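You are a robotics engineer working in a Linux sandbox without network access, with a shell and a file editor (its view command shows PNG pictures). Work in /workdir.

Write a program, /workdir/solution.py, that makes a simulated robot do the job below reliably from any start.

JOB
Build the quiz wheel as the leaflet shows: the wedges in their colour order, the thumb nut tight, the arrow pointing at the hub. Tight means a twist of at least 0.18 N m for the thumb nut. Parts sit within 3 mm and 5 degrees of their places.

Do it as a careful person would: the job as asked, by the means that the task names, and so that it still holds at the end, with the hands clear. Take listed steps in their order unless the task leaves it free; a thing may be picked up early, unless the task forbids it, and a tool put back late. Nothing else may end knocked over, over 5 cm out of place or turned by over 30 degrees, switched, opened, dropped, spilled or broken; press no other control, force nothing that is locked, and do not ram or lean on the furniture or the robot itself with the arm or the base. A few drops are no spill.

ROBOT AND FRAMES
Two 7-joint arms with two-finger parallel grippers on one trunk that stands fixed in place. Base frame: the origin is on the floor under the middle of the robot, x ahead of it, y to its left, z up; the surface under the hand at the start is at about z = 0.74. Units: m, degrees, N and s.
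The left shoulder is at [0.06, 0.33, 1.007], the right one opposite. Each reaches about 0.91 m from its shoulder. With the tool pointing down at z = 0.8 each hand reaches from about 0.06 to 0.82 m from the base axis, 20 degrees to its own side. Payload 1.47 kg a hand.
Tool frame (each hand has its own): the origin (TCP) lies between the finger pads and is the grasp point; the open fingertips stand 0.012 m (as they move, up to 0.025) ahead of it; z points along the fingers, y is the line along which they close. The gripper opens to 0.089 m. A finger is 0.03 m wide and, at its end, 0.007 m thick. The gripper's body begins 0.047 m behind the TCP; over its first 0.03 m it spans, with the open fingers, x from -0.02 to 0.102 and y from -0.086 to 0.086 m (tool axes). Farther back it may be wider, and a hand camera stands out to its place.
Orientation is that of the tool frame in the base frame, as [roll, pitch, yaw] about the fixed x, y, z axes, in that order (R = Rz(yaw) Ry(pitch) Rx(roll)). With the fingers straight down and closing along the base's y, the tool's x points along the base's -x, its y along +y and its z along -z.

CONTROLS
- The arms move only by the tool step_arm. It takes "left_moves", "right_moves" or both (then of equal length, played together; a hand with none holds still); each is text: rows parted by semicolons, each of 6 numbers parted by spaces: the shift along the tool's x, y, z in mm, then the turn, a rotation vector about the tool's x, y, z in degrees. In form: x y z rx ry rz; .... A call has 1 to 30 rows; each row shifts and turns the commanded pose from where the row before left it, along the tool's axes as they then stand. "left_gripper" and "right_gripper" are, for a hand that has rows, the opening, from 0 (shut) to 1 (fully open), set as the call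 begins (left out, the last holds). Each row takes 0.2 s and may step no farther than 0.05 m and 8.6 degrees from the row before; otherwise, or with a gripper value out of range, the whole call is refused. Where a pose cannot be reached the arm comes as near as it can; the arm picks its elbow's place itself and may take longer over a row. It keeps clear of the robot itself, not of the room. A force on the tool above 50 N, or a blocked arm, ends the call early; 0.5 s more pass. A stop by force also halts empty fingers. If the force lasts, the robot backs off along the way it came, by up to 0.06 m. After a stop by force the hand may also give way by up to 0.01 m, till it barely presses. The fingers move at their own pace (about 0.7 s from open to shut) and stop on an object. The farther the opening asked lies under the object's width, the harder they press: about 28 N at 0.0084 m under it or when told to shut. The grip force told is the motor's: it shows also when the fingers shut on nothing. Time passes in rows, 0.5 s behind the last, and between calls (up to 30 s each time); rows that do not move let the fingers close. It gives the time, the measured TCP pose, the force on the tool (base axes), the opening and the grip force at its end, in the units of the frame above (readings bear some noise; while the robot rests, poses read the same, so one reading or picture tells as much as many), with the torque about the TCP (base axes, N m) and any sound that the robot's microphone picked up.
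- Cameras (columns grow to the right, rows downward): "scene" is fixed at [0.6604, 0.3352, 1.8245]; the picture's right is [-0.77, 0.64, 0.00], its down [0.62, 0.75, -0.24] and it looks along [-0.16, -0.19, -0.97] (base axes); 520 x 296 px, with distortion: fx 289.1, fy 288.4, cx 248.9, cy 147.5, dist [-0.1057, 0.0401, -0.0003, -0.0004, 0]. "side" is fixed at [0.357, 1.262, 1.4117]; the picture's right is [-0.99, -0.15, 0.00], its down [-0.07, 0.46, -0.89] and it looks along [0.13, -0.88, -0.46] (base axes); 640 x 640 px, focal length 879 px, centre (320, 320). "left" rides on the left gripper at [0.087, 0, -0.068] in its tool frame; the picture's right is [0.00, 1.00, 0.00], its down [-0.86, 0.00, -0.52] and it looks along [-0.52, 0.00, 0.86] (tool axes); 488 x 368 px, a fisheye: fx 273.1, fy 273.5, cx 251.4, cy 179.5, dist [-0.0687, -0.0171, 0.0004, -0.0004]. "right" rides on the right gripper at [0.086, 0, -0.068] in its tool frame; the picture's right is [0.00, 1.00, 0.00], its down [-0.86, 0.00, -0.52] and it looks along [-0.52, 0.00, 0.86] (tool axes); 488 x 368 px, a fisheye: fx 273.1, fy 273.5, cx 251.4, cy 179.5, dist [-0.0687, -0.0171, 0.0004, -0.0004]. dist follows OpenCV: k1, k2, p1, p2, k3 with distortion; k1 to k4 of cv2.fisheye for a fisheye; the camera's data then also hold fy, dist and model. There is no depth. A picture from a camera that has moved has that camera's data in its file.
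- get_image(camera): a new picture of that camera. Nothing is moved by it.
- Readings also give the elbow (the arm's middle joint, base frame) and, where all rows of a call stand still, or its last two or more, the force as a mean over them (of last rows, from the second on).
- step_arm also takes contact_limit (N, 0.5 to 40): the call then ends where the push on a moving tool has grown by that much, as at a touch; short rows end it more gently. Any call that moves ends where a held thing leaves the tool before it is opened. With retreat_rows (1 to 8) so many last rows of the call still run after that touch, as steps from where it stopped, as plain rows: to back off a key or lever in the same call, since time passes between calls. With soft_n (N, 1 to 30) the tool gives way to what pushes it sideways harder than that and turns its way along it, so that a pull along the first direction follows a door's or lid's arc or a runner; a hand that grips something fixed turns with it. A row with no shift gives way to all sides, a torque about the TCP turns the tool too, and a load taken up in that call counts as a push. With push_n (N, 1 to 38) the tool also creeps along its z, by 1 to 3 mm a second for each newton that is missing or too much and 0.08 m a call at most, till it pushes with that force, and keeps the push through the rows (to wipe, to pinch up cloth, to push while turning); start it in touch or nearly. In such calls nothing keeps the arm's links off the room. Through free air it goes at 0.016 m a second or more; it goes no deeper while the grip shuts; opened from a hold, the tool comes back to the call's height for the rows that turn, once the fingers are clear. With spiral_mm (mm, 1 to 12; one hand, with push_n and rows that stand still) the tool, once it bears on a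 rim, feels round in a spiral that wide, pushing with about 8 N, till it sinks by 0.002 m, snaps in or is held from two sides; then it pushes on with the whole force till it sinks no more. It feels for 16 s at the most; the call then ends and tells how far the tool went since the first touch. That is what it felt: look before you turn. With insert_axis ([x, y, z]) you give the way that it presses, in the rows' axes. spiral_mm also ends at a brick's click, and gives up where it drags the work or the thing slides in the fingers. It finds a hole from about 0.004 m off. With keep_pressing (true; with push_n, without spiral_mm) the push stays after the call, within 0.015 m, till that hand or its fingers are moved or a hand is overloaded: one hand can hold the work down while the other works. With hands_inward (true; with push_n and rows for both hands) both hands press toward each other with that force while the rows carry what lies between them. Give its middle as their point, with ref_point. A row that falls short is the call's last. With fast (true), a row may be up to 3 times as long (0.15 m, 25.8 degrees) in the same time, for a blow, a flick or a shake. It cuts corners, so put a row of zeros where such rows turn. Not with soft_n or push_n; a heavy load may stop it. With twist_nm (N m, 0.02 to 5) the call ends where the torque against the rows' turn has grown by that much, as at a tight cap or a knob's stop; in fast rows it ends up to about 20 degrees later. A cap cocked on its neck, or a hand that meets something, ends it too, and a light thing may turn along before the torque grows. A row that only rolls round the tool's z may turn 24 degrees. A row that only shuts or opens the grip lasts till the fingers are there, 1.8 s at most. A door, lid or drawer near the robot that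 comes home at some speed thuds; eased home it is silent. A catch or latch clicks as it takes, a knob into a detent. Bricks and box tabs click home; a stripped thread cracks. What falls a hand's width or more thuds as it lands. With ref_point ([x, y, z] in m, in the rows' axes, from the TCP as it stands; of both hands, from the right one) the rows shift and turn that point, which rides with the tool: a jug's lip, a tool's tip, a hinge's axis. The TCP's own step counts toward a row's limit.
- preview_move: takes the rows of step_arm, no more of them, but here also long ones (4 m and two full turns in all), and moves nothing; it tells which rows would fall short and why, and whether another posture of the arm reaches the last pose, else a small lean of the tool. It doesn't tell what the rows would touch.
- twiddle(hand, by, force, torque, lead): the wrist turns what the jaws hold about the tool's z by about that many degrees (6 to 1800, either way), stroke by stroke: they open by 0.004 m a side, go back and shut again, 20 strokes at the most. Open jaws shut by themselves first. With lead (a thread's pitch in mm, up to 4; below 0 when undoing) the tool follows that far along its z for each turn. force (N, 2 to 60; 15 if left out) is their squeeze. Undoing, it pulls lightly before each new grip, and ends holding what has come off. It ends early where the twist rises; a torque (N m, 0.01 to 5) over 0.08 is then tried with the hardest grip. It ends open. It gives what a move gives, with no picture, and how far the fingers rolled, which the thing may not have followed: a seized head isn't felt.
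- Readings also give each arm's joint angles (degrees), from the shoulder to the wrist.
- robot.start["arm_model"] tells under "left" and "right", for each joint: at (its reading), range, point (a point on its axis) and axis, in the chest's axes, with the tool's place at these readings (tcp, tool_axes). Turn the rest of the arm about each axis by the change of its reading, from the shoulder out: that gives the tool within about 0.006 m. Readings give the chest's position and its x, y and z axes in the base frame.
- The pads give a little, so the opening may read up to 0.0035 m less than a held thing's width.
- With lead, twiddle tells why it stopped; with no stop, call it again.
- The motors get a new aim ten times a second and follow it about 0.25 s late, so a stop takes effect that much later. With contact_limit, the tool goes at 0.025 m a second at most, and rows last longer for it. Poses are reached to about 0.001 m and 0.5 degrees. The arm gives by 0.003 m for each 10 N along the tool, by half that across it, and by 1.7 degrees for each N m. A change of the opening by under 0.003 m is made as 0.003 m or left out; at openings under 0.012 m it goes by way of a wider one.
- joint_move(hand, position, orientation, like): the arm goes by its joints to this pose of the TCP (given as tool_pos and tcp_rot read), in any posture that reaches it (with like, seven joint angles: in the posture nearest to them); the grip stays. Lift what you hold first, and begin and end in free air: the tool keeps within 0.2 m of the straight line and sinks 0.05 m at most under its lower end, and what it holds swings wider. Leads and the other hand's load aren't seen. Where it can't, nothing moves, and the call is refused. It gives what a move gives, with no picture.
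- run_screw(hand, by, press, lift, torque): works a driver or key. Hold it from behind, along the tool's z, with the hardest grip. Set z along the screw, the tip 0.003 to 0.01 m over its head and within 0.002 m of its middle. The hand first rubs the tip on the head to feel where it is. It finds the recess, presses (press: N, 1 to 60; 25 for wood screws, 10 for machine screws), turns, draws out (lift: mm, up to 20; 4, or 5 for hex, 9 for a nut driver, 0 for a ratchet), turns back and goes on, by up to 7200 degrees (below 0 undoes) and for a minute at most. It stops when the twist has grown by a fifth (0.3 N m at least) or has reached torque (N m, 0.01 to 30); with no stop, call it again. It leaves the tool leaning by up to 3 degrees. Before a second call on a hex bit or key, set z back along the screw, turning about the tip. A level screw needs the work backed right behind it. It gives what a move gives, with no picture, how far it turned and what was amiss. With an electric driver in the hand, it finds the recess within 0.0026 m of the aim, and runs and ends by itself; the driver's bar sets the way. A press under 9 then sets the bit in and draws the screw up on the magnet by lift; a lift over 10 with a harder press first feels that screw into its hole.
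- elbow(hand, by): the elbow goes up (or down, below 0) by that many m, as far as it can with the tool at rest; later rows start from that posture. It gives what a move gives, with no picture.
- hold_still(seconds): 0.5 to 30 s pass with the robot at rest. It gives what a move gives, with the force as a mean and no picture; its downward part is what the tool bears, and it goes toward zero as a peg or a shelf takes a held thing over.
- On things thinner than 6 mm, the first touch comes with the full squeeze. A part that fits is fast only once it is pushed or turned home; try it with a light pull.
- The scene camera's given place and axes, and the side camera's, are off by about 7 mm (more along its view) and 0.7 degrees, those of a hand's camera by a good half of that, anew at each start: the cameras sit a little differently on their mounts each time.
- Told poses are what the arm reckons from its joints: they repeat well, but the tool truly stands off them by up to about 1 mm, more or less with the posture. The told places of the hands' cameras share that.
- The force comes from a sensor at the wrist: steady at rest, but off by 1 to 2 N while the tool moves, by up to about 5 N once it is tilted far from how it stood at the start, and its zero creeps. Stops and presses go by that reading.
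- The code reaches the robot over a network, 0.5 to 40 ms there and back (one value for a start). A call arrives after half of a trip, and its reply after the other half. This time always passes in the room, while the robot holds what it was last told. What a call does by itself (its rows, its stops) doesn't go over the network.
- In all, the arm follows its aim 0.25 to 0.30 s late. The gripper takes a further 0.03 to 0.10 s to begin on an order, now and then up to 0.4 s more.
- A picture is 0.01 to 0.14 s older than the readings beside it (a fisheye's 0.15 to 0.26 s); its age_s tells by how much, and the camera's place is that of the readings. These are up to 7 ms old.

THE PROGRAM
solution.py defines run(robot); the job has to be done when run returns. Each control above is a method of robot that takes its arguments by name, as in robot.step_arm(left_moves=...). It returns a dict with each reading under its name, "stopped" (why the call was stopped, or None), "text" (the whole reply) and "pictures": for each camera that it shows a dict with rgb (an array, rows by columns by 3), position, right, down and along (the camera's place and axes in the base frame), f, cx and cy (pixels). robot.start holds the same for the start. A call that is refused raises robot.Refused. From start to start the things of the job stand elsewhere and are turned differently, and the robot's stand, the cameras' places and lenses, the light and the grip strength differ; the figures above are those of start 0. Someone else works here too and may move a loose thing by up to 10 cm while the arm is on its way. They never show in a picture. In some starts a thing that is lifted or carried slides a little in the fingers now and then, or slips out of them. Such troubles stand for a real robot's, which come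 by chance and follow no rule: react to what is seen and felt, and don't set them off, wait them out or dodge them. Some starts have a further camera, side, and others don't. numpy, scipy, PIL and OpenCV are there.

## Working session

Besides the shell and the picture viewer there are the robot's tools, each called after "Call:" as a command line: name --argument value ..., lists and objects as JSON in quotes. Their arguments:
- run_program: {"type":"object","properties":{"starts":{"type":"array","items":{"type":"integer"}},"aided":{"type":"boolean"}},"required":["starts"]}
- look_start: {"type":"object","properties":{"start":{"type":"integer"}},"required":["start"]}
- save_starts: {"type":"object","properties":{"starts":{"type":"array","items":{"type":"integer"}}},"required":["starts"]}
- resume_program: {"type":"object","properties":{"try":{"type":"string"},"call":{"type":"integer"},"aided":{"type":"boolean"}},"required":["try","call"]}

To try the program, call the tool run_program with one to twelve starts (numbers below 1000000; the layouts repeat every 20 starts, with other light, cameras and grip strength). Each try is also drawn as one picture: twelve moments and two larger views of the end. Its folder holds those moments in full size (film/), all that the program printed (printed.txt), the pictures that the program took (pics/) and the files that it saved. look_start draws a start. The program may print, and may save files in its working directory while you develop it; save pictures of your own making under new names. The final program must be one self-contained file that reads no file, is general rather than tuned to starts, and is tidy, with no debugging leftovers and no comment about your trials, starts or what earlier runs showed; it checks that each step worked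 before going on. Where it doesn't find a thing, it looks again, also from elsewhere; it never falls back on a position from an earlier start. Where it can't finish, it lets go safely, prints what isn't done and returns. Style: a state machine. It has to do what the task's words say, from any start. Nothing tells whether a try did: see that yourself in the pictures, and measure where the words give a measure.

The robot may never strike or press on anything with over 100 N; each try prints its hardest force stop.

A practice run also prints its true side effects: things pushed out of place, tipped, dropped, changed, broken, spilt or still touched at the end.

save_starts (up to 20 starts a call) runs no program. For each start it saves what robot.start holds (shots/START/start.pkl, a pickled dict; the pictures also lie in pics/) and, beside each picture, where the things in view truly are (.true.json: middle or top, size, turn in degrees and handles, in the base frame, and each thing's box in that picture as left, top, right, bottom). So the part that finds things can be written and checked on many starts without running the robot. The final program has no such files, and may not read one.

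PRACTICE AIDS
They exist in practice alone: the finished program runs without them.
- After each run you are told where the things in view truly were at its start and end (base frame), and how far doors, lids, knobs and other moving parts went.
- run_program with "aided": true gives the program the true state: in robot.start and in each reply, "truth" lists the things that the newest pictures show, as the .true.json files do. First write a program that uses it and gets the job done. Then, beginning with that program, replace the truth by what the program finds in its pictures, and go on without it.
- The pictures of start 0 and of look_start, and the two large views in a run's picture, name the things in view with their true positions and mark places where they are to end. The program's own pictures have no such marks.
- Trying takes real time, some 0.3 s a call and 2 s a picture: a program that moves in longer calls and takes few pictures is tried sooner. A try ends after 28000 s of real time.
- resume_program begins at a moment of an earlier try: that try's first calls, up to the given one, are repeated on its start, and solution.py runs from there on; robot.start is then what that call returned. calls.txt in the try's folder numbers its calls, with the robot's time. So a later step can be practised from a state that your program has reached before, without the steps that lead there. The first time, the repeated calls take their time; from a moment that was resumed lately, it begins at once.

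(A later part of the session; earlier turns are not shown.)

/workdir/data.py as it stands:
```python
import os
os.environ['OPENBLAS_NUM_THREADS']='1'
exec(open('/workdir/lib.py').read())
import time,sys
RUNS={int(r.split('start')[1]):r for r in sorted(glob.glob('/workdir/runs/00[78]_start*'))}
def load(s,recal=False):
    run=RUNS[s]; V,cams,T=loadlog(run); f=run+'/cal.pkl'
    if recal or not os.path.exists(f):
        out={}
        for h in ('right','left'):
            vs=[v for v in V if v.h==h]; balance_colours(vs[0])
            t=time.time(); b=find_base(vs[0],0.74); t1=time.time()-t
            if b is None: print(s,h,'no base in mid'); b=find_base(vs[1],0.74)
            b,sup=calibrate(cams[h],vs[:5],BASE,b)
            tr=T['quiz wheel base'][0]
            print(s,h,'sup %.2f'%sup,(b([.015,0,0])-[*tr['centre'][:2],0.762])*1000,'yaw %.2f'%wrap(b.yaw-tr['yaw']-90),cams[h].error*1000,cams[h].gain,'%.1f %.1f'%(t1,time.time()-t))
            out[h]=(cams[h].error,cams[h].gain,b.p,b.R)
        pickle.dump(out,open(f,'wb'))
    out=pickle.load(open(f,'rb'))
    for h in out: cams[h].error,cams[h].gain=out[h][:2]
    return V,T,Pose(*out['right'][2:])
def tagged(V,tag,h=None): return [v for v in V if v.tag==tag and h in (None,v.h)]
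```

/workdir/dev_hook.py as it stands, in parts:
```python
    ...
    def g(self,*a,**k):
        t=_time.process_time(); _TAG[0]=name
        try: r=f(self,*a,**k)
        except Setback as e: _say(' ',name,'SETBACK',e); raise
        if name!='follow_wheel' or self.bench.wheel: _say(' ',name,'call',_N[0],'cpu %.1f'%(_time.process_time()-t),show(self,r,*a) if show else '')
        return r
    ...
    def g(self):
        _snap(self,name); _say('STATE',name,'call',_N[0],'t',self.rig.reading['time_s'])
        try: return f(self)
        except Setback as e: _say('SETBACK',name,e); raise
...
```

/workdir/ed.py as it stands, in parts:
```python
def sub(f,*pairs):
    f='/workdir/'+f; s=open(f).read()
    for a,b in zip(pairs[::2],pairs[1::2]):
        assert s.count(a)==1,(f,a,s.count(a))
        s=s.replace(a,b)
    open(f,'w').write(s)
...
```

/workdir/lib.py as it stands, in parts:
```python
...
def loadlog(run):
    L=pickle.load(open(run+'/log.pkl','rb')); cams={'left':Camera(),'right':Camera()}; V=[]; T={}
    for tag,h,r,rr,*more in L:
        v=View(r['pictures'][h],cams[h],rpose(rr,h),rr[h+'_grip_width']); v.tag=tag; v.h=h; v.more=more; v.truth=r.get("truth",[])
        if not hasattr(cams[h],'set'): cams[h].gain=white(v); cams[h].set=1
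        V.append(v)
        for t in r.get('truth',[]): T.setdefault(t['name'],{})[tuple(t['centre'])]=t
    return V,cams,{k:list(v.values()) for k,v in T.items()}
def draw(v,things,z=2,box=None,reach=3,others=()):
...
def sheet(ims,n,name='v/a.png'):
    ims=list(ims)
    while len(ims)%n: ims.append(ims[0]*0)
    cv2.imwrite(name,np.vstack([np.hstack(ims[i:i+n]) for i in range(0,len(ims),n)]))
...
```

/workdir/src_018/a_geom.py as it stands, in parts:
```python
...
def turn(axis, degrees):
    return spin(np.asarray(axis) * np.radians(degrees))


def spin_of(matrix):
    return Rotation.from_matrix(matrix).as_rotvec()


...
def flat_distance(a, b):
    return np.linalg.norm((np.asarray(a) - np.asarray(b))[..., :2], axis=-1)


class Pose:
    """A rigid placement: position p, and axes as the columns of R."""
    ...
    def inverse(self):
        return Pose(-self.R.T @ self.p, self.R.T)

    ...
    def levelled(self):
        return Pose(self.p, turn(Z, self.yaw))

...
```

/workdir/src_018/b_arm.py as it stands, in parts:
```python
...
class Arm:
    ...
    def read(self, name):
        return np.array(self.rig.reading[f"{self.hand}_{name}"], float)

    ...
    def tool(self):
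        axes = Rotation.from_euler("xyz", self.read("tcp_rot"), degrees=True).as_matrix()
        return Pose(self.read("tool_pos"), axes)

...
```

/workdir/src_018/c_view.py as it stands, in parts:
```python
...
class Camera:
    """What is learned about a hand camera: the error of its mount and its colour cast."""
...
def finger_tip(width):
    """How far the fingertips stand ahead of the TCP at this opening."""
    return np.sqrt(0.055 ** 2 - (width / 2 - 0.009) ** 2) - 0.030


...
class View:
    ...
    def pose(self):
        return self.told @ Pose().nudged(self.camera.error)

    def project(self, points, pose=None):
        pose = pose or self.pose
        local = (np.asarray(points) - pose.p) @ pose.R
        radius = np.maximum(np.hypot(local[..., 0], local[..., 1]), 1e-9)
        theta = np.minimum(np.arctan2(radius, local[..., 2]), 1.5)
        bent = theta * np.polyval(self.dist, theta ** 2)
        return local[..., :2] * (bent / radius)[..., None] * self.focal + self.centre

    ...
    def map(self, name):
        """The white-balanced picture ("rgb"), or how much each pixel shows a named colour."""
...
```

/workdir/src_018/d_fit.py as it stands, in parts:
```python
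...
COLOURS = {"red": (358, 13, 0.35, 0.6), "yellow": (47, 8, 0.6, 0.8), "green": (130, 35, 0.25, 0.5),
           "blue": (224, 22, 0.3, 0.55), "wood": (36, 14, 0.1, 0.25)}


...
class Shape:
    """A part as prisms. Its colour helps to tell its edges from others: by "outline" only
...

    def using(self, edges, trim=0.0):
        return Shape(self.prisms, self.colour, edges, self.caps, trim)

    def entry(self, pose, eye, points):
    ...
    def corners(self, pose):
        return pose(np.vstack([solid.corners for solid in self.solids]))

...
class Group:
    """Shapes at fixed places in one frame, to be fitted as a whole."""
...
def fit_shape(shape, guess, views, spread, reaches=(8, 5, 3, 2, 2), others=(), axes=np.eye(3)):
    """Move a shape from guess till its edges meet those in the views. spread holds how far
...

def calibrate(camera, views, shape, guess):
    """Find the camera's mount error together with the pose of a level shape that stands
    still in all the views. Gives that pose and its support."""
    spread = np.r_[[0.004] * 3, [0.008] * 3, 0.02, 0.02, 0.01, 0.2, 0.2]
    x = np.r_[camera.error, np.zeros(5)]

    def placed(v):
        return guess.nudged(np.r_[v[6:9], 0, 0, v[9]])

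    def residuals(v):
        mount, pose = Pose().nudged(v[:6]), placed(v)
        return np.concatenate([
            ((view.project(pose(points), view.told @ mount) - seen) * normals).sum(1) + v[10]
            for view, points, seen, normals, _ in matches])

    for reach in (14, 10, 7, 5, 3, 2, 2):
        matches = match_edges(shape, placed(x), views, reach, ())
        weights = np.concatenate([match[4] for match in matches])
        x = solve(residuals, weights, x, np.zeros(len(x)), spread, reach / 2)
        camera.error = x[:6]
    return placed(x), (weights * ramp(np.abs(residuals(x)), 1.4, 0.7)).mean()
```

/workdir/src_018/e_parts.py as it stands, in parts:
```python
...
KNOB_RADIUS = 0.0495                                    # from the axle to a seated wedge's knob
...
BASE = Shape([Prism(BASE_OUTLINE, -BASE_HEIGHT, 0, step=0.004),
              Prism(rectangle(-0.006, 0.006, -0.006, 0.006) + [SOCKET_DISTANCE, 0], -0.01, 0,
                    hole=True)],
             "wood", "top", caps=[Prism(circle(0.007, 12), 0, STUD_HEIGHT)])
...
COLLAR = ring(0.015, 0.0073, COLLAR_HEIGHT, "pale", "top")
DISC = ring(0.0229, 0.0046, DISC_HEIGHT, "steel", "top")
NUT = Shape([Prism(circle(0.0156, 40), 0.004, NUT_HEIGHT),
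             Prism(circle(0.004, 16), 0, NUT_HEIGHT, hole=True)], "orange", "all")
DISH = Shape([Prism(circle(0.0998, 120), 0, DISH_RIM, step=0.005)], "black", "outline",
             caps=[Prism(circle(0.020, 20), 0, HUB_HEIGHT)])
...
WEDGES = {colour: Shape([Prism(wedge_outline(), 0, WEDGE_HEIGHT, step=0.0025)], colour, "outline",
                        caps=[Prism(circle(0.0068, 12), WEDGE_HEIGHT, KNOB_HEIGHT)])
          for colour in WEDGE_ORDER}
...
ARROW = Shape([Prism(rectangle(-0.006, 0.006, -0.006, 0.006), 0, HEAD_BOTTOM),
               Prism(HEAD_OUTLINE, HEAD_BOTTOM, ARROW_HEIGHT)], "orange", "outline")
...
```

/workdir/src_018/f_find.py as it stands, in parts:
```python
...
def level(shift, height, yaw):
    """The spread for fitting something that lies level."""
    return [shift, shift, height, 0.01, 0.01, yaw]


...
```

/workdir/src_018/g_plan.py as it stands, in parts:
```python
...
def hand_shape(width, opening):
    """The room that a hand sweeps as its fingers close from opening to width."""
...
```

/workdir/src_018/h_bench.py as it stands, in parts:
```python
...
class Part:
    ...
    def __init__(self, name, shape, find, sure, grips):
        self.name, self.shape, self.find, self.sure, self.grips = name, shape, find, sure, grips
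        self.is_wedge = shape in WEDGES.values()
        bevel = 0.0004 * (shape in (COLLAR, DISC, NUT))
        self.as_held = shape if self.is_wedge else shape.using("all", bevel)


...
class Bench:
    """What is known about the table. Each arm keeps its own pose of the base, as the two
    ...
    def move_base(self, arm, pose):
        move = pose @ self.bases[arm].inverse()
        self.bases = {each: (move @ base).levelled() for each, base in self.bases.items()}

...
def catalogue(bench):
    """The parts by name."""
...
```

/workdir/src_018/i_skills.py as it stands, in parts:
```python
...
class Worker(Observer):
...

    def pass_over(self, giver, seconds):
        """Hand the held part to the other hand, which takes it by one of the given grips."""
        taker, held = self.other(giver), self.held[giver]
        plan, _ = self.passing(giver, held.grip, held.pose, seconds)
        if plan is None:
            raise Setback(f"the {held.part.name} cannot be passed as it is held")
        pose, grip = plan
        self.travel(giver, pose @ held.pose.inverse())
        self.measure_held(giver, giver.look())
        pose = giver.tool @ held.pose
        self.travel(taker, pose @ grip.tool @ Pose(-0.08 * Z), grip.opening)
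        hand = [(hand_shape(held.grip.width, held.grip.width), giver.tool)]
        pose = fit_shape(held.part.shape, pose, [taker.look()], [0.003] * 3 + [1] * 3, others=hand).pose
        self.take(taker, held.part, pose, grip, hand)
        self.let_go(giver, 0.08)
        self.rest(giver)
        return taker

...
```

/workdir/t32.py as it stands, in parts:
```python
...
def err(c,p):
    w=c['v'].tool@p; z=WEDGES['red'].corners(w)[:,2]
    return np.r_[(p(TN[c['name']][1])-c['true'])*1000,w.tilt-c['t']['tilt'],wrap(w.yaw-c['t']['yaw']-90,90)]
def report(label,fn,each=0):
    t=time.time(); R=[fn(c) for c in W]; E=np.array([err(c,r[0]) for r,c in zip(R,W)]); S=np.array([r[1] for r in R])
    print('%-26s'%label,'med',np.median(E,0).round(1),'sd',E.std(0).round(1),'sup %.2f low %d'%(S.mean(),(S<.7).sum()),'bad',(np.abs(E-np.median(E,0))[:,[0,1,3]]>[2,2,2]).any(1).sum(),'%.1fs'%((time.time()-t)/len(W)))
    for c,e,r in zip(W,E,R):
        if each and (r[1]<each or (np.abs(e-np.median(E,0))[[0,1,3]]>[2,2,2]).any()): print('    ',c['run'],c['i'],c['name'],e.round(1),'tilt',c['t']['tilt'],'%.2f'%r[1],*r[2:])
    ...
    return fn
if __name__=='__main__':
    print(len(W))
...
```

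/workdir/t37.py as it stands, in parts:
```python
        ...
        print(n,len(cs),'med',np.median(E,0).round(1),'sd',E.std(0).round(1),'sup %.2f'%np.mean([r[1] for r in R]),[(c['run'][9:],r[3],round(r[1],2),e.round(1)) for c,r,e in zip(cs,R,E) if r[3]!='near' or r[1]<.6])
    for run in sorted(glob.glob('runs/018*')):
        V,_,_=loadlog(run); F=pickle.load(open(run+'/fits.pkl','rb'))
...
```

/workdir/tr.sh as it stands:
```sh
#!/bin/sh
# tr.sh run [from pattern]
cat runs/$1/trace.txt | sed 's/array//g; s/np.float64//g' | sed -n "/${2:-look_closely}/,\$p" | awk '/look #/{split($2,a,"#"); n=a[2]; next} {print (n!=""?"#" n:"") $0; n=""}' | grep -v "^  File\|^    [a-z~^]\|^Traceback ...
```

View /workdir/v/a.png

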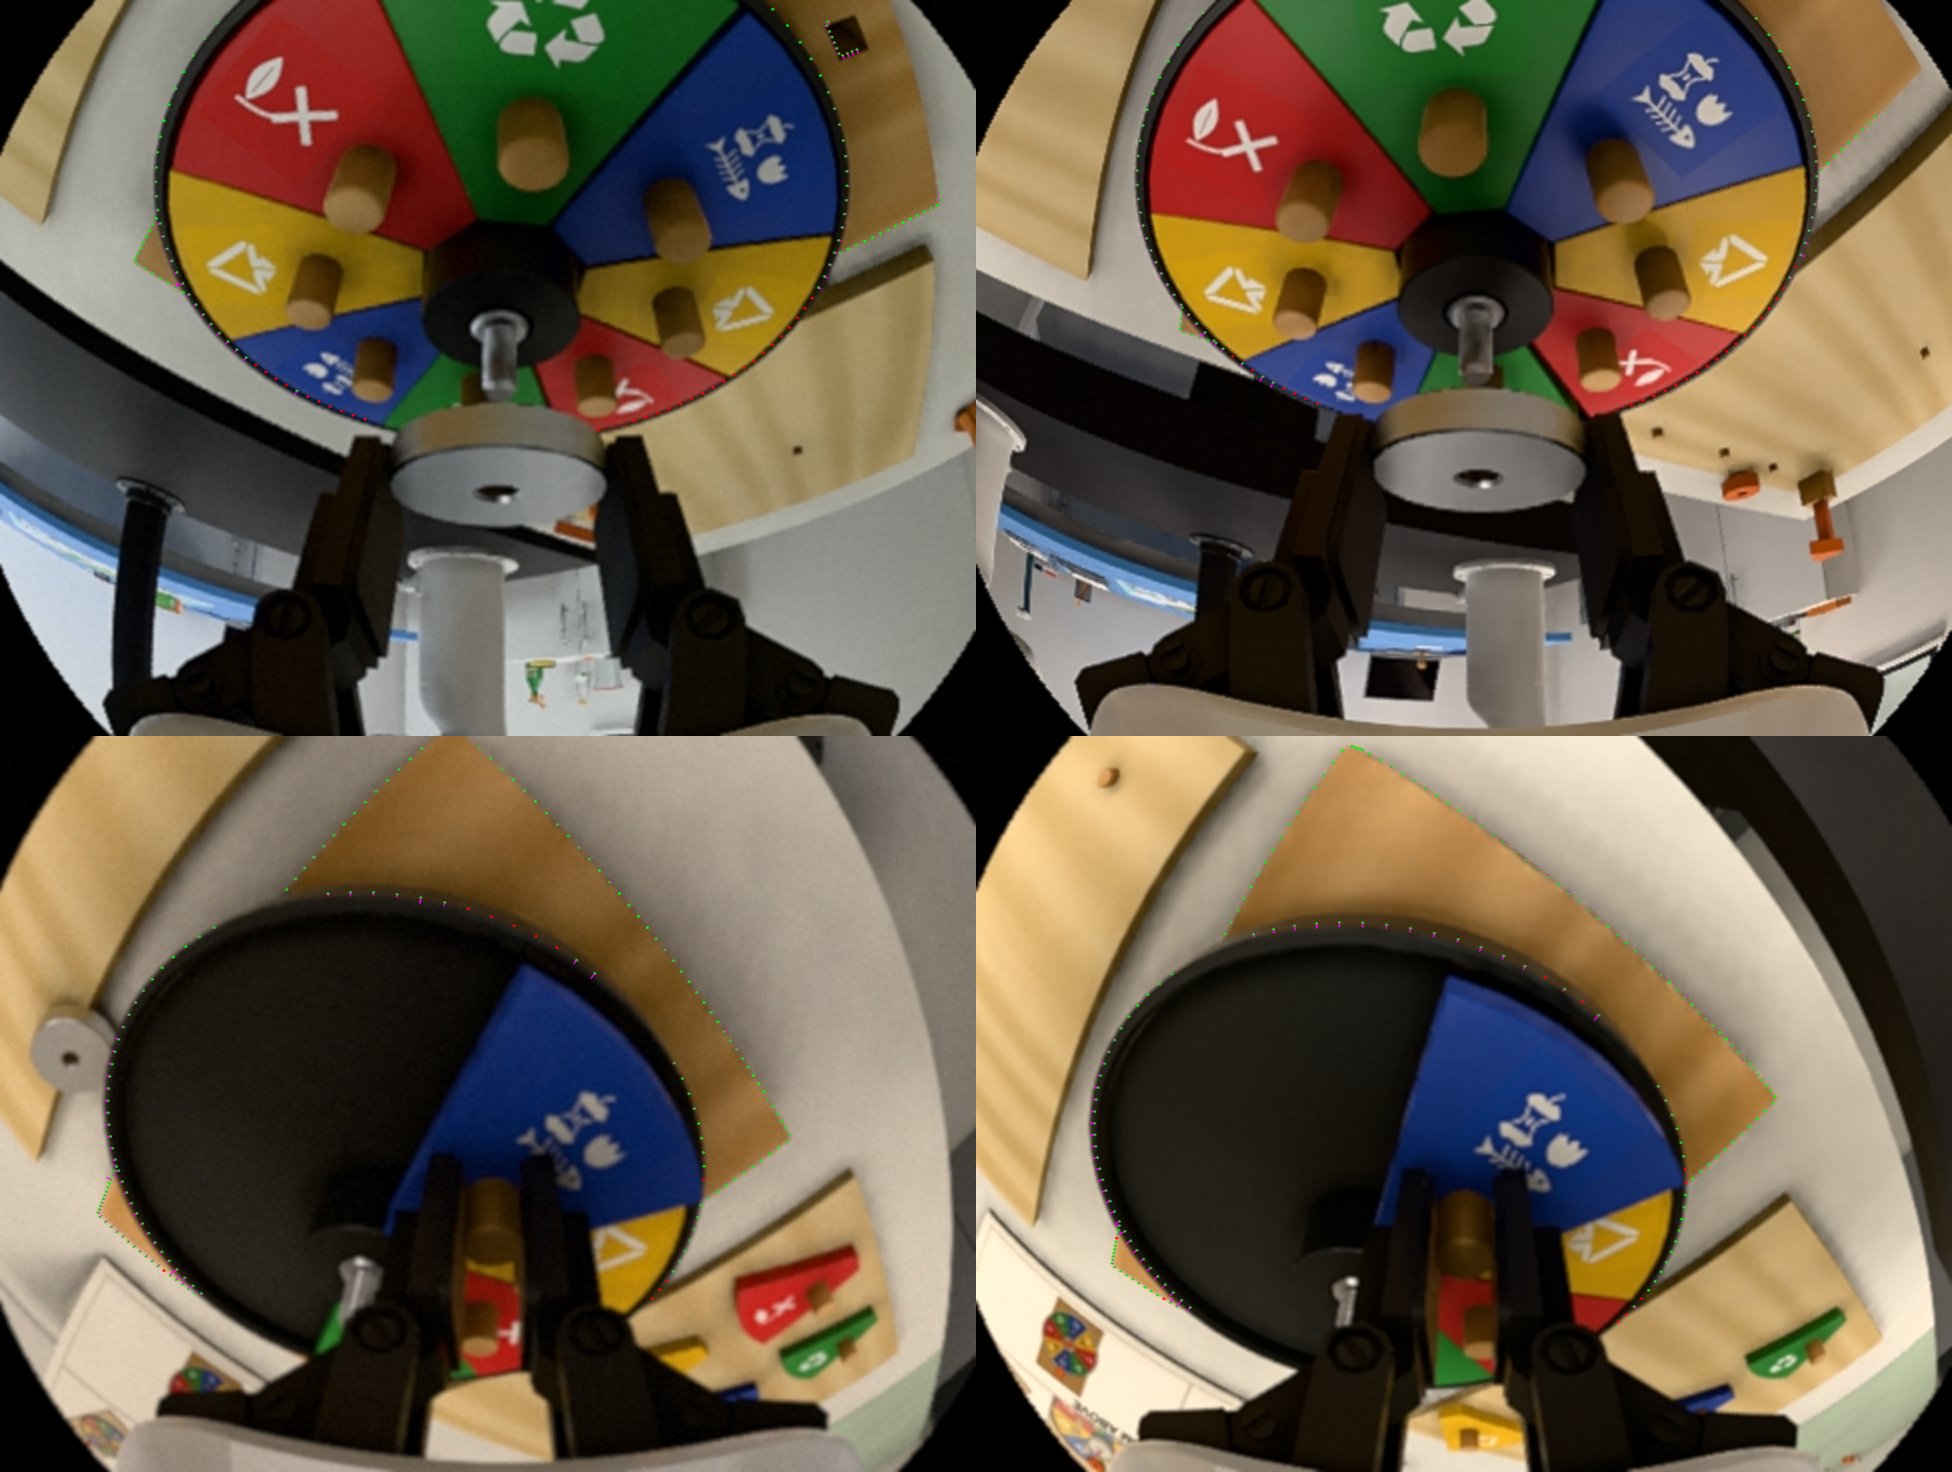

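```bash
cd /workdir && for s in 102 110; do echo == $s; ./tr.sh 018_start$s "STATE WEDGES" 200 | grep -B9 -A3 "is not in its place" | grep -v "plan_grip\|look_closely"; done
```

```text
== 102
   call 330 step_arm left {'contact_limit': 4} -> row 14 (left): touch [377.3  84.9 783.3] F [0.2, 0.8, 0.7] T [-0.05, 0.07, 0.01] w 0.0265 t 543.7
  take call 331 cpu 0.1 ('red wedge', 0.0129, ([0.6, 0. , 0. ]))
#69   fit measure_held red sup 1.00 n75 moved [ 0.3 -0.5 -1.4] [-1.2  0.  -0.2]
  measure_held call 337 cpu 0.0 (([0. , 0.3, 1.4]), ([ 0.2, -1.2,  0.2]), 0.0129)
   fit follow_base group2 sup 0.78 n276 moved [0.3 0.5 0.1] [-0.  -0.  -0.1]
   call 341 step_arm left {'contact_limit': 4} ->  [502.7 -35.5 813.8] F [0.5, -0.6, 2.6] T [-0.1, 0.04, 0.01] w 0.0129 t 567.4
  let_go red wedge [ 0.6 50.2 15.8] yaw 89.5 tilt 0.3 F [0.1 0.  2.8] call 342
#71   fit follow_base group2 sup 0.92 n271 moved [-0.1 -0.4  0. ] [0.  0.  0.1]
  follow_wheel call 350 cpu 0.2 {0: '-0.5/0.7'}
SETBACK WEDGES the red wedge is not in its place
#72   fit follow_base group2 sup 0.92 n273 moved [0.1 0.1 0. ] [0. 0. 0.]
  follow_wheel call 355 cpu 0.1 {0: '-0.5/0.7'}
STATE WEDGES call 355 t 583.1
== 110
   call 346 step_arm left {'contact_limit': 4} -> row 15 (left): touch [381.6 580.5 774.6] F [-0.7, 0.5, 0.0] T [-0.07, -0.1, -0.01] w 0.0262 t 557.4
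  take call 347 cpu 0.1 ('red wedge', 0.0129, ([-0.5,  0. ,  0. ]))
#73   fit measure_held red sup 1.00 n71 moved [ 0.  -0.5 -0.7] [ 0.2 -0.4 -4.4]
  measure_held call 352 cpu 0.0 (([-0. ,  0.1,  0.7]), ([ 0.4, -0.1,  4.4]), 0.0129)
   fit follow_base group2 sup 0.79 n261 moved [-0.   0.5 -0. ] [ 0.   0.  -0.1]
   call 354 step_arm left {'contact_limit': 4} ->  [417.7 -17.3 813.2] F [-0.3, 0.7, 3.2] T [0.03, -0.09, 0.01] w 0.0129 t 575.1
  let_go red wedge [ -2.3 -49.6  16.5] yaw -93.1 tilt 0.5 F [0.2 0.6 2.2] call 355
#75   fit follow_base group2 sup 0.95 n266 moved [-0.1 -0.2  0. ] [-0.   0.   0.1]
  follow_wheel call 363 cpu 0.6 {0: '-2.6/2.7', 1: '-3.0/4.5', 2: '-2.4/0.8', 3: '-2.5/0.4', 4: '-2.6/-0.0'}
SETBACK WEDGES the red wedge is not in its place
#76   fit follow_base group2 sup 0.95 n266 moved [0.1 0.2 0. ] [0. 0. 0.]
  follow_wheel call 368 cpu 0.4 {0: '-2.6/2.9', 1: '-3.1/4.5', 2: '-2.3/0.7', 3: '-2.4/0.6', 4: '-2.7/0.2'}
STATE WEDGES call 368 t 588.3
```

```bash
cd /workdir && for s in 102 116; do echo == $s; ./tr.sh 018_start$s "STATE WEDGES" 200 | grep -B6 -A2 "blue wedge does not go\|blue wedge slipped" | grep -v "plan_grip\|look_closely\|STATE\|fit follow_base\|^--"; done | head -60
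```

```text
== 102
#87   fit take blue sup 0.95 n96 moved [-0.5 -0.3 -0.8] [ 1.7 -0.1 -0. ]
   call 433 step_arm left {'contact_limit': 4} -> row 15 (left): touch [597.6 177.4 783.1] F [0.4, -0.1, 1.1] T [0.01, 0.05, 0.0] w 0.0265 t 711.8
  take call 434 cpu 0.1 ('blue wedge', 0.0129, ([-0.1,  0. ,  0. ]))
   call 435 step_arm left {} -> row 4 (left): the held thing left the tool [596.7 177.  874.3] F [0.0, 0.0, 0.1] T [0.0, 0.01, 0.0] w 0.0 t 714.5
SETBACK WEDGES the blue wedge slipped out of the fingers
  follow_wheel call 440 cpu 0.2 {0: '-0.5/0.4', 1: '-0.4/-0.1', 2: '-0.4/-0.8'}
  follow_wheel call 651 cpu 0.6 {0: '-0.3/1.0', 1: '-1.1/1.4', 2: '1.2/-1.1', 3: '4.0/-1.4', 4: '3.2/0.2', 5: '2.3/-0.5', 6: '1.9/-0.4'}
#129   fit measure_held blue sup 1.00 n74 moved [ 0.2 -0.2 -2.1] [-0.2  1.  -0.3]
  measure_held call 656 cpu 0.0 (([-1.1,  0.1,  2.1]), ([-0.4, -1. ,  0.3]), 0.0129)
   call 658 step_arm left {'contact_limit': 4} -> row 22 (left): touch [551.  -84.7 818.6] F [-1.8, -0.8, 0.0] T [0.06, 0.05, 0.02] w 0.0129 t 1057.1
SETBACK WEDGES the blue wedge does not go into the dish
  follow_wheel call 664 cpu 0.7 {0: '0.2/0.1', 1: '-1.5/1.6', 2: '0.8/-0.9', 3: '2.5/-0.3', 4: '2.6/-0.1', 5: '2.1/-0.7', 6: '1.4/-0.7'}
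   call 666 step_arm left {} -> row 7 (left): the held thing left the tool [431.2 229.8 950.8] F [-0.1, -0.4, 0.3] T [0.05, -0.02, 0.0] w 0.0 t 1073.3
      text: heard: thud
SETBACK WEDGES the blue wedge slipped out of the fingers
  follow_wheel call 671 cpu 0.7 {0: '-0.1/0.0', 1: '1.2/-1.2', 2: '1.1/0.4', 3: '2.9/-0.5', 4: '2.8/-0.7', 5: '2.0/-0.5', 6: '1.6/-0.9'}
   call 692 step_arm left {'contact_limit': 4} -> row 15 (left): touch [409.1 284.6 783.3] F [-0.7, 0.0, 0.9] T [0.05, -0.05, 0.01] w 0.0273 t 1112.7
  take call 693 cpu 0.1 ('blue wedge', 0.0129, ([0.1, 0. , 0. ]))
#137   fit measure_held blue sup 1.00 n76 moved [ 0.  -0.2 -1.5] [-0.1  0.5 -0.1]
  measure_held call 698 cpu 0.1 (([0.1, 0.2, 1.5]), ([-0.1, -0.5,  0.1]), 0.0129)
   call 701 step_arm left {'contact_limit': 4} -> row 22 (left): touch [549.9 -84.6 818.4] F [-2.5, -0.5, 0.3] T [0.03, -0.04, 0.01] w 0.0129 t 1129.6
SETBACK WEDGES the blue wedge does not go into the dish
  follow_wheel call 707 cpu 0.8 {0: '0.0/-0.2', 1: '-1.8/1.5', 2: '0.3/-0.9', 3: '3.0/-1.0', 4: '2.1/-0.2', 5: '1.6/-0.7', 6: '1.0/-0.5'}
== 116
   call 945 step_arm left {'contact_limit': 4} -> row 15 (left): touch [401.5 388.8 782.8] F [-0.1, 0.9, 1.3] T [-0.15, -0.01, 0.02] w 0.0273 t 1482.4
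  take call 946 cpu 0.1 ('blue wedge', 0.0129, ([-0.8,  0. ,  0. ]))
#215   fit measure_held blue sup 1.00 n78 moved [-0.4  0.  -1.6] [-0.4  0.2  0. ]
  measure_held call 951 cpu 0.0 (([-1.2,  0.1,  1.6]), ([-0.5, -0.1, -0. ]), 0.0129)
   call 954 step_arm left {'contact_limit': 4} -> row 21 (left): touch [404.7  75.6 818.6] F [-1.8, 0.7, 1.1] T [-0.09, 0.07, 0.02] w 0.0129 t 1498.3
SETBACK WEDGES the blue wedge does not go into the dish
  follow_wheel call 960 cpu 0.6 {0: '-0.3/-0.2', 1: '-0.9/0.0', 2: '-1.2/-0.1', 3: '-2.4/0.6', 4: '-2.0/-0.2', 5: '-0.8/-0.8', 6: '-0.7/0.5'}
#217   fit measure_held blue sup 1.00 n78 moved [-0.5  0.2 -1. ] [ 0.4  3.  -0. ]
  measure_held call 965 cpu 0.0 (([-1.7, -0. ,  2.6]), ([-0.8, -3.1,  0. ]), 0.0129)
   call 969 step_arm left {'contact_limit': 4} -> row 21 (left): touch [403.6  75.8 819.3] F [-1.8, 0.8, 1.1] T [-0.1, 0.08, 0.01] w 0.0129 t 1527.8
SETBACK WEDGES the blue wedge does not go into the dish
  follow_wheel call 975 cpu 0.7 {0: '-0.6/-0.2', 1: '-1.2/0.2', 2: '-1.5/0.0', 3: '-2.7/0.6', 4: '-2.2/-0.2', 5: '-1.1/-0.9', 6: '-1.0/0.6'}
   call 977 step_arm left {} -> row 7 (left): the held thing left the tool [380.3 232.9 929.8] F [0.2, 0.6, 0.5] T [-0.08, 0.0, 0.01] w 0.0 t 1544.3
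      text: heard: thud
SETBACK WEDGES the blue wedge slipped out of the fingers
  follow_wheel call 982 cpu 0.7 {0: '-1.0/-0.1', 1: '-1.5/0.3', 2: '-2.3/1.0', 3: '-2.3/0.7', 4: '-1.3/-1.4', 5: '-0.7/-1.0', 6: '-0.8/0.3'}
```

```bash
cd /workdir && cat > t39.py <<'E'
exec(open('data.py').read())
ims=[]
for run,i in (('102',71),('110',75),('100',111)):
    run='runs/018_start'+run; V,_,_=loadlog(run); F=pickle.load(open(run+'/fits.pkl','rb')); v=V[i]; v.camera.error,v.camera.gain=v.more
    th=[(WEDGES[f[1]].using(f[7]),Pose(f[5],f[6])) for f in F if i in f[2] and f[0]=='follow_wheel']
    b=[Pose(f[5],f[6]) for f in F if i in f[2] and f[0]=='follow_base'][0]
    for f in F:
        if i in f[2] and f[0]=='follow_wheel' and f[1]=='red':
            p=b.inverse()@Pose(f[5],f[6]); g=b.inverse()@Pose(f[3],f[4]); print(run,p(-KNOB_RADIUS*X)*1000,p.yaw,'guess',g.yaw)
    print([(t['centre'],t['yaw'],t['tilt']) for t in v.truth if 'red' in t['name']])
    im=draw(v,th,z=2); c=v.project(b.p); ims.append(cv2.getRectSubPix(im,(600,600),(float(c[0]*2),float(c[1]*2))))
sheet(ims,3)
E
python3 t39.py
```

```text
runs/018_start102 [-5.64 -1.97 17.  ] 89.51924503918264 guess 92.525977890771
[([0.497, -0.027, 0.792], -1.0, 0), ([0.511, 0.316, 0.761], 169.0, 0)]
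runs/018_start110 [ 3.84 -0.98 16.99] 90.17575501474089 guess 90.076757357264
runs/018_start110 [ 4.83  1.77 17.  ] -91.67015656947069 guess -92.89852618391944
[([0.424, 0.089, 0.792], -1.0, 0), ([0.423, -0.025, 0.792], 178.0, 0)]
runs/018_start100 [ 0.92 -0.78 16.99] 85.86351640553468 guess 86.13970098603326
runs/018_start100 [-0.93  0.3  17.  ] -94.7197846620757 guess -94.71410900245486
[([0.545, -0.016, 0.792], 177.0, 0), ([0.55, 0.1, 0.792], -1.0, 0)]
```

View /workdir/v/a.png

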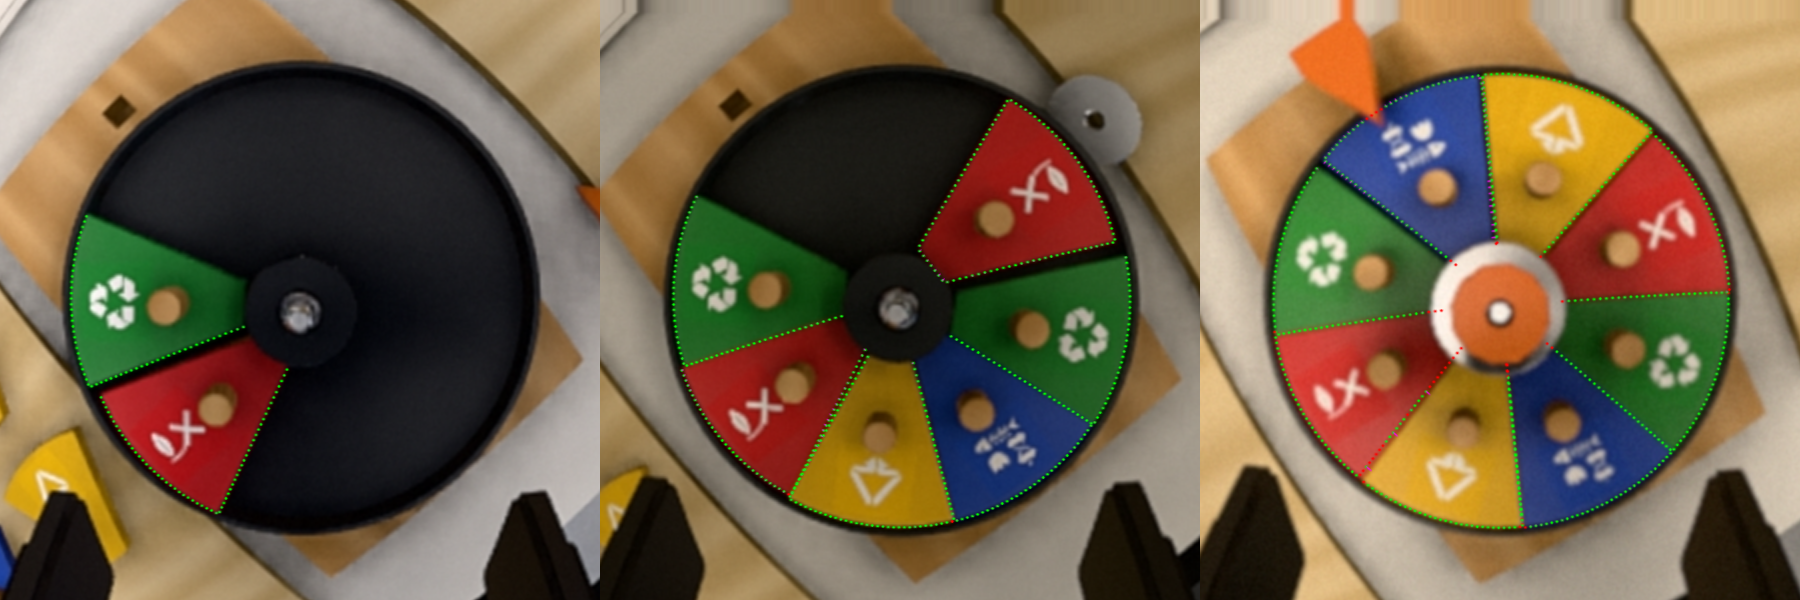

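```bash
cd /workdir && grep -h "fit follow_wheel" runs/018_*/trace.txt | awk '{print $3,$5,$6}' | sort | uniq -c | sort -k3 | head -20; echo; grep -h "let_go .* wedge" runs/018_*/trace.txt | sed 's/.*F //; s/call.*//' | tr -d '[]' | awk '{printf "%s ", $3}'; echo; grep -h "fit wedges" runs/018_*/trace.txt | sed 's/array//g' | tr -d '[]' | awk '{t=sqrt($11*$11+$12*$12); if ($5<0.8 || $10>1.5 || $10<-1.5 || t>2.2) print $3,$5,$6,"dz",$10,"tilt",t}' | head -30
```

```text
      1 red 0.64 n59
      1 red 0.66 n61
      1 red 0.68 n59
      2 red 0.68 n61
      2 red 0.70 n59
      1 red 0.71 n59
      1 red 0.72 n61
      1 red 0.74 n61

-0.4 -0.6 -0.4 -0.6 -1. -0.5 -1. -1.1 -1.1 -0.8 0. 2.8 -0.3 -0.2 2.7 0.3 -0.1 0.3 -0.6 0. 3.1 -0.5 0.2 0.1 0.1 0.6 0.2 3.2 -0.1 0. 0. 0.1 2.5 0.2 2.7 2.2 0.4 0.1 0.6 -0.2 -0.2 0.5 0. 2.1 0. 0.4 0.7 1.6 -0.9 -0.5 -0.5 2.2 2.1 -0.9 0.1 -0.3 0. 0. -0.4 2.2 1.1 -0.4 -0.3 0. -0.2 0.6 -0.1 0.1 -0.1 -0.2 -0.3 -0.4 0.4 0.5 0. 0.1 0.6 0.4 -0.1 0.1 0.3 0.2 0.2 0.3 0.4 0.1 0. 2.7 0. -0.2 -0.1 0.1 0. 0. 0.8 0.4 -0.1 -0.6 -0.3 -0.1 0.2 -0.3 -0.2 0. 
yellow 0.90 n123 dz -0.5 tilt 2.59615
green 0.76 n136 dz -0.4 tilt 0.5
red 1.00 n150 dz -0.9 tilt 2.56125
yellow 1.00 n97 dz -1.7 tilt 0.6
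blue 0.96 n140 dz -1.9 tilt 0.509902
green 0.79 n164 dz 1.3 tilt 2.80713
red 0.82 n179 dz -0.1 tilt 5.65685
red 1.00 n117 dz -1.4 tilt 3.53553
yellow 0.86 n75 dz -1.4 tilt 4.57056
yellow 0.83 n106 dz -1.8 tilt 2.18403
blue 0.94 n172 dz -0.8 tilt 2.20227
red 0.99 n136 dz -1.7 tilt 0.412311
yellow 0.96 n97 dz -1.7 tilt 1.17047
red 0.98 n102 dz -1.7 tilt 0.5
yellow 0.77 n95 dz -0.9 tilt 2.94109
blue 0.98 n62 dz -1. tilt 2.6
red 0.89 n102 dz -1.8 tilt 1.22066
```

```bash
cd /workdir && cat > t40.py <<'E'
# the flatness check: variants against truth
exec(open('data.py').read())
COLOURS.update({'hred':(6,24,.35,.6),'hyellow':(42,15,.6,.8),'hgreen':COLOURS['green'],'hblue':COLOURS['blue']})
SH={'base':BASE,'collar':COLLAR,'disc':DISC,'nut':NUT,'dish':DISH,'arrow':ARROW,**WEDGES}
CS=[]
for run in sorted(glob.glob('runs/018*')):
    V,_,_=loadlog(run); F=pickle.load(open(run+'/fits.pkl','rb'))
    for n,f in enumerate(F):
        if f[0]!='wedges': continue
        vs=[V[i] for i in f[2]]
        for v in vs: v.camera=Camera(); v.camera.error,v.camera.gain=v.more
        t=sorted([t for t in vs[1].truth if f[1] in t['name']],key=lambda t:np.linalg.norm(t['centre']-f[5]))[0]
        oth=[(SH[g[1]],Pose(g[5],g[6])) for g in F[max(0,n-11):n] if g[2]==f[2][1:] and g[0] in('follow_wheel','follow_base') and g[1]!='base' and flat_distance(g[5],f[3])>.01]
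        CS.append((run[9:],f,vs,t,oth))
def rep(label,fn):
    R=[]
    for run,f,vs,t,oth in CS:
        g=Pose(f[3],f[4]); p=fn(f,g,vs,oth); z=p(WEDGES['red'].prisms[0].corners[:11])[:,2]-g.p[2]
        R.append((z.max()*1000,run,f[2][0],f[1],round(p.tilt,1),t['tilt'],t['centre'][2]))
    R.sort(reverse=True); print(label,'median %.1f'%np.median([r[0] for r in R]),[('%.1f'%r[0],*map(str,r[1:])) for r in R[:5]])
rep('logged',lambda f,g,vs,o:Pose(f[5],f[6]))
S=[0.002,0.002,0.002,4,4,3]
for e in ('top','all','outline'):
  for h in ('','h'):
    rep(e+h,lambda f,g,vs,o:fit_shape(Shape(WEDGES[f[1]].prisms,h+f[1],e,WEDGES[f[1]].caps),g,vs,S,(5,3,2,2),o).pose)
E
python3 t40.py
```

```text
logged median -0.1 [('3.8', 'start107', '34', 'red', '5.6', '0', '0.792'), ('2.6', 'start107', '28', 'green', '2.8', '0', '0.792'), ('1.8', 'start104', '46', 'yellow', '1.6', '0', '0.792'), ('1.1', 'start112', '82', 'yellow', '1.5', '0', '0.792'), ('1.0', 'start100', '28', 'green', '1.2', '0', '0.792')]
top median -0.1 [('3.8', 'start107', '34', 'red', '5.6', '0', '0.792'), ('2.6', 'start107', '28', 'green', '2.8', '0', '0.792'), ('1.8', 'start104', '46', 'yellow', '1.6', '0', '0.792'), ('1.1', 'start112', '82', 'yellow', '1.5', '0', '0.792'), ('1.0', 'start100', '28', 'green', '1.2', '0', '0.792')]
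toph median -0.1 [('3.5', 'start107', '34', 'red', '4.4', '0', '0.792'), ('2.6', 'start107', '28', 'green', '2.8', '0', '0.792'), ('1.8', 'start104', '46', 'yellow', '1.6', '0', '0.792'), ('1.1', 'start112', '82', 'yellow', '1.5', '0', '0.792'), ('1.0', 'start100', '28', 'green', '1.2', '0', '0.792')]
all median -0.1 [('4.3', 'start107', '34', 'red', '6.7', '0', '0.792'), ('2.6', 'start107', '28', 'green', '2.7', '0', '0.792'), ('1.7', 'start104', '46', 'yellow', '1.4', '0', '0.792'), ('1.2', 'start112', '82', 'yellow', '1.5', '0', '0.792'), ('1.0', 'start110', '40', 'yellow', '1.4', '1', '0.791')]
allh median -0.1 [('4.3', 'start107', '34', 'red', '6.7', '0', '0.792'), ('2.6', 'start107', '28', 'green', '2.7', '0', '0.792'), ('1.7', 'start104', '46', 'yellow', '1.4', '0', '0.792'), ('1.2', 'start112', '82', 'yellow', '1.5', '0', '0.792'), ('1.0', 'start110', '40', 'yellow', '1.4', '1', '0.791')]
outline median 0.3 [('5.5', 'start107', '34', 'red', '8.2', '0', '0.792'), ('4.2', 'start100', '71', 'green', '4.8', '1', '0.792'), ('3.4', 'start107', '41', 'red', '6.4', '1', '0.791'), ('3.0', 'start100', '91', 'blue', '3.3', '0', '0.792'), ('2.9', 'start113', '52', 'green', '3.3', '0', '0.792')]
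outlineh median 0.3 [('5.5', 'start107', '34', 'red', '8.2', '0', '0.792'), ('4.2', 'start100', '71', 'green', '4.8', '1', '0.792'), ('3.4', 'start107', '41', 'red', '6.4', '1', '0.791'), ('3.0', 'start100', '91', 'blue', '3.3', '0', '0.792'), ('2.9', 'start113', '52', 'green', '3.3', '0', '0.792')]
```

```bash
cd /workdir && cat ed.py && cat > e.py <<'E'
from ed import *
sub('d_fit','''           "blue": (224, 22, 0.3, 0.55), "wood": (36, 14, 0.1, 0.25)}
''','''           "blue": (224, 22, 0.3, 0.55), "wood": (36, 14, 0.1, 0.25),
           "reddish": (6, 24, 0.35, 0.6), "yellowish": (42, 15, 0.6, 0.8)}
''')
sub('d_fit','''    def using(self, edges, trim=0.0):
        return Shape(self.prisms, self.colour, edges, self.caps, trim)
''','''    def using(self, edges, trim=0.0, colour=None):
        return Shape(self.prisms, colour or self.colour, edges, self.caps, trim)
''')
sub('d_fit','''def calibrate(camera, views, shape, guess):
    """Find the camera's mount error together with the pose of a level shape that stands
    still in all the views. Gives that pose and its support."""
    spread = np.r_[[0.004] * 3, [0.008] * 3, 0.02, 0.02, 0.01, 0.2, 0.2]
''','''def track(shape, guesses, view, spread, others=(), axes=np.eye(3)):
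    """Fit a shape close to the first guess; where that fit is poor, try wide around them all."""
    near = fit_shape(shape, guesses[0], [view], spread, (5, 3, 2, 2), others, axes)
    if near.support > 0.9:
        return near
    fits = [fit_shape(shape, guess, [view], 2.5 * np.array(spread), (18, 13, 9, 6, 4, 3, 2, 2), others, axes)
            for guess in guesses]
    far = max(fits, key=lambda fit: fit.support * (fit.count > 45))
    return far if far.count > 45 and far.support > max(0.7, near.support + 0.08) else near


def calibrate(camera, views, shape, guess):
    """Find the camera's mount error together with the pose of a level shape that stands
    still in all the views, at a known height. Gives that pose and its support."""
    spread = np.r_[[0.004] * 3, [0.008] * 3, 0.02, 0.02, 0.00001, 0.2, 0.2]
''')
sub('h_bench','''        bevel = 0.0004 * (shape in (COLLAR, DISC, NUT))
        self.as_held = shape if self.is_wedge else shape.using("all", bevel)
''','''        if self.is_wedge:       # its flanks take on the tint of its neighbours in the dish
            tinted = {"red": "reddish", "yellow": "yellowish"}
            self.as_held = shape.using("outline", colour=tinted.get(shape.colour))
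        else:                   # the rings' edges are bevelled
            self.as_held = shape.using("all", trim=0.0004 * (shape in (COLLAR, DISC, NUT)))
''')
sub('h_bench','''        move = pose @ self.bases[arm].inverse()
''','''        move = (pose @ self.bases[arm].inverse()).levelled()
        move.p[2] = 0
''')
E
python3 e.py; sed -i 's/a-g\]/a-h]/' lib.py
cat > t37.py <<'E'
exec(open('t32.py').read().split("if __name__")[0])
PARTS={n.split()[0]:p for n,p in catalogue(Bench()).items()}
WID={'collar':.030,'disc':.046,'nut':.0315,'dish':.04,'arrow':.028}
def gen(shape,tool,prior,width,v,slide,side,swings,hand=(),tw=3):
    pads=Pose((finger_tip(width)-.008)*Z); place=pads.inverse()@prior; G=Group([(shape,place)]); fr=tool@pads
    f=track(G,[fr@Pose(R=turn(Y,s)) for s in swings],v,[slide,side,slide,.4,2,tw],hand,tool.R)
    p=tool.inverse()@f.pose
    return p@place,f.support,f.count,((p.p-pads.p)*1000).round(1),np.degrees(spin_of(p.R)).round(1)
def fn(c,side=.0003,slide=.001):
    n=c['name']; return gen(PARTS[n].as_held,c['v'].tool,c['prior'],WID.get(n,.013),c['v'],.002 if n=='arrow' else slide,side,(0,-10,10))
if __name__=='__main__':
    report('gen',fn,.8); report('gen',lambda c:fn(c,.0002,.0008))
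    for n in WID:
        cs=[c for c in C if c['name']==n]; R=[fn(c) for c in cs]; E=np.array([err(c,r[0])[:4] for c,r in zip(cs,R)])
        print(n,len(cs),'med',np.median(E,0).round(1),'sd',E.std(0).round(1),'sup %.2f'%np.mean([r[1] for r in R]),[(c['run'][9:],c['i'],'%.2f'%r[1],e.round(1),c['t']['tilt']) for c,r,e in zip(cs,R,E) if r[1]<.65 or (abs(e)>[1.5,1.5,2.5,3]).any()])
    for run in sorted(glob.glob('runs/018*')):
        V,_,_=loadlog(run); F=pickle.load(open(run+'/fits.pkl','rb'))
        for k,g in enumerate(F):
            v=V[g[2][0]]; v.camera.error,v.camera.gain=v.more; t=time.time()
            if g[0]=='pass_over':
                h=F[k-1]; tool=V[h[2][0]].tool
                r=gen(ARROW.using('all'),tool,tool.inverse()@Pose(g[3],g[4]),.012,v,.002,.002,sorted(range(-60,61,12),key=abs),[(hand_shape(.012,.012),tool)])
                r2=gen(ARROW,tool,tool.inverse()@Pose(g[3],g[4]),.012,v,.002,.002,sorted(range(-60,61,12),key=abs),[(hand_shape(.012,.012),tool)])
                tr=[t for t in v.truth if 'arrow' in t['name']][0]
                print(run[9:],g[2],'%.2f %.2f'%(r[1],r2[1]),*r[2:],(((tool@r[0])([.017,0,.037])-tr['centre'])*1000).round(1),(((tool@r2[0])([.017,0,.037])-tr['centre'])*1000).round(1),'%.1fs'%(time.time()-t))
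            if g[0]=='follow_base' and (run[-3:],g[2][0]) in(('102',28),('116',18)):
                f=track(BASE.using('all'),[Pose(g[3],g[4])],v,level(.003,.0001,2)); print('base',f.support,(f.pose.p-g[3])*1000)
E
python3 t37.py | head -50
```

```text
def sub(f,*pairs):
    f='/workdir/'+f; s=open(f).read()
    for a,b in zip(pairs[::2],pairs[1::2]):
        assert s.count(a)==1,(f,a,s.count(a))
        s=s.replace(a,b)
    open(f,'w').write(s)
def between(f,a,b,new):
    f='/workdir/'+f; s=open(f).read(); i=s.index(a); j=s.index(b,i) if b else len(s)
    open(f,'w').write(s[:i]+new+s[j:])Traceback (most recent call last):
  File "/workdir/e.py", line 2, in <module>
    sub('d_fit','''           "blue": (224, 22, 0.3, 0.55), "wood": (36, 14, 0.1, 0.25)}
    ~~~^^^^^^^^^^^^^^^^^^^^^^^^^^^^^^^^^^^^^^^^^^^^^^^^^^^^^^^^^^^^^^^^^^^^^^^^^^^^^^^^^
    ''','''           "blue": (224, 22, 0.3, 0.55), "wood": (36, 14, 0.1, 0.25),
    ^^^^^^^^^^^^^^^^^^^^^^^^^^^^^^^^^^^^^^^^^^^^^^^^^^^^^^^^^^^^^^^^^^^^^^^^^^^^
               "reddish": (6, 24, 0.35, 0.6), "yellowish": (42, 15, 0.6, 0.8)}
               ^^^^^^^^^^^^^^^^^^^^^^^^^^^^^^^^^^^^^^^^^^^^^^^^^^^^^^^^^^^^^^^
    ''')
    ^^^^
  File "/workdir/ed.py", line 2, in sub
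    f='/workdir/'+f; s=open(f).read()
                       ~~~~^^^
FileNotFoundError: [Errno 2] No such file or directory: '/workdir/d_fit'
Traceback (most recent call last):
  File "/workdir/t37.py", line 12, in <module>
    report('gen',fn,.8); report('gen',lambda c:fn(c,.0002,.0008))
    ~~~~~~^^^^^^^^^^^^^
  File "<string>", line 33, in report
  File "/workdir/t37.py", line 10, in fn
    n=c['name']; return gen(PARTS[n].as_held,c['v'].tool,c['prior'],WID.get(n,.013),c['v'],.002 if n=='arrow' else slide,side,(0,-10,10))
                        ~~~^^^^^^^^^^^^^^^^^^^^^^^^^^^^^^^^^^^^^^^^^^^^^^^^^^^^^^^^^^^^^^^^^^^^^^^^^^^^^^^^^^^^^^^^^^^^^^^^^^^^^^^^^^^^^^
  File "/workdir/t37.py", line 6, in gen
    f=track(G,[fr@Pose(R=turn(Y,s)) for s in swings],v,[slide,side,slide,.4,2,tw],hand,tool.R)
      ^^^^^
NameError: name 'track' is not defined
```

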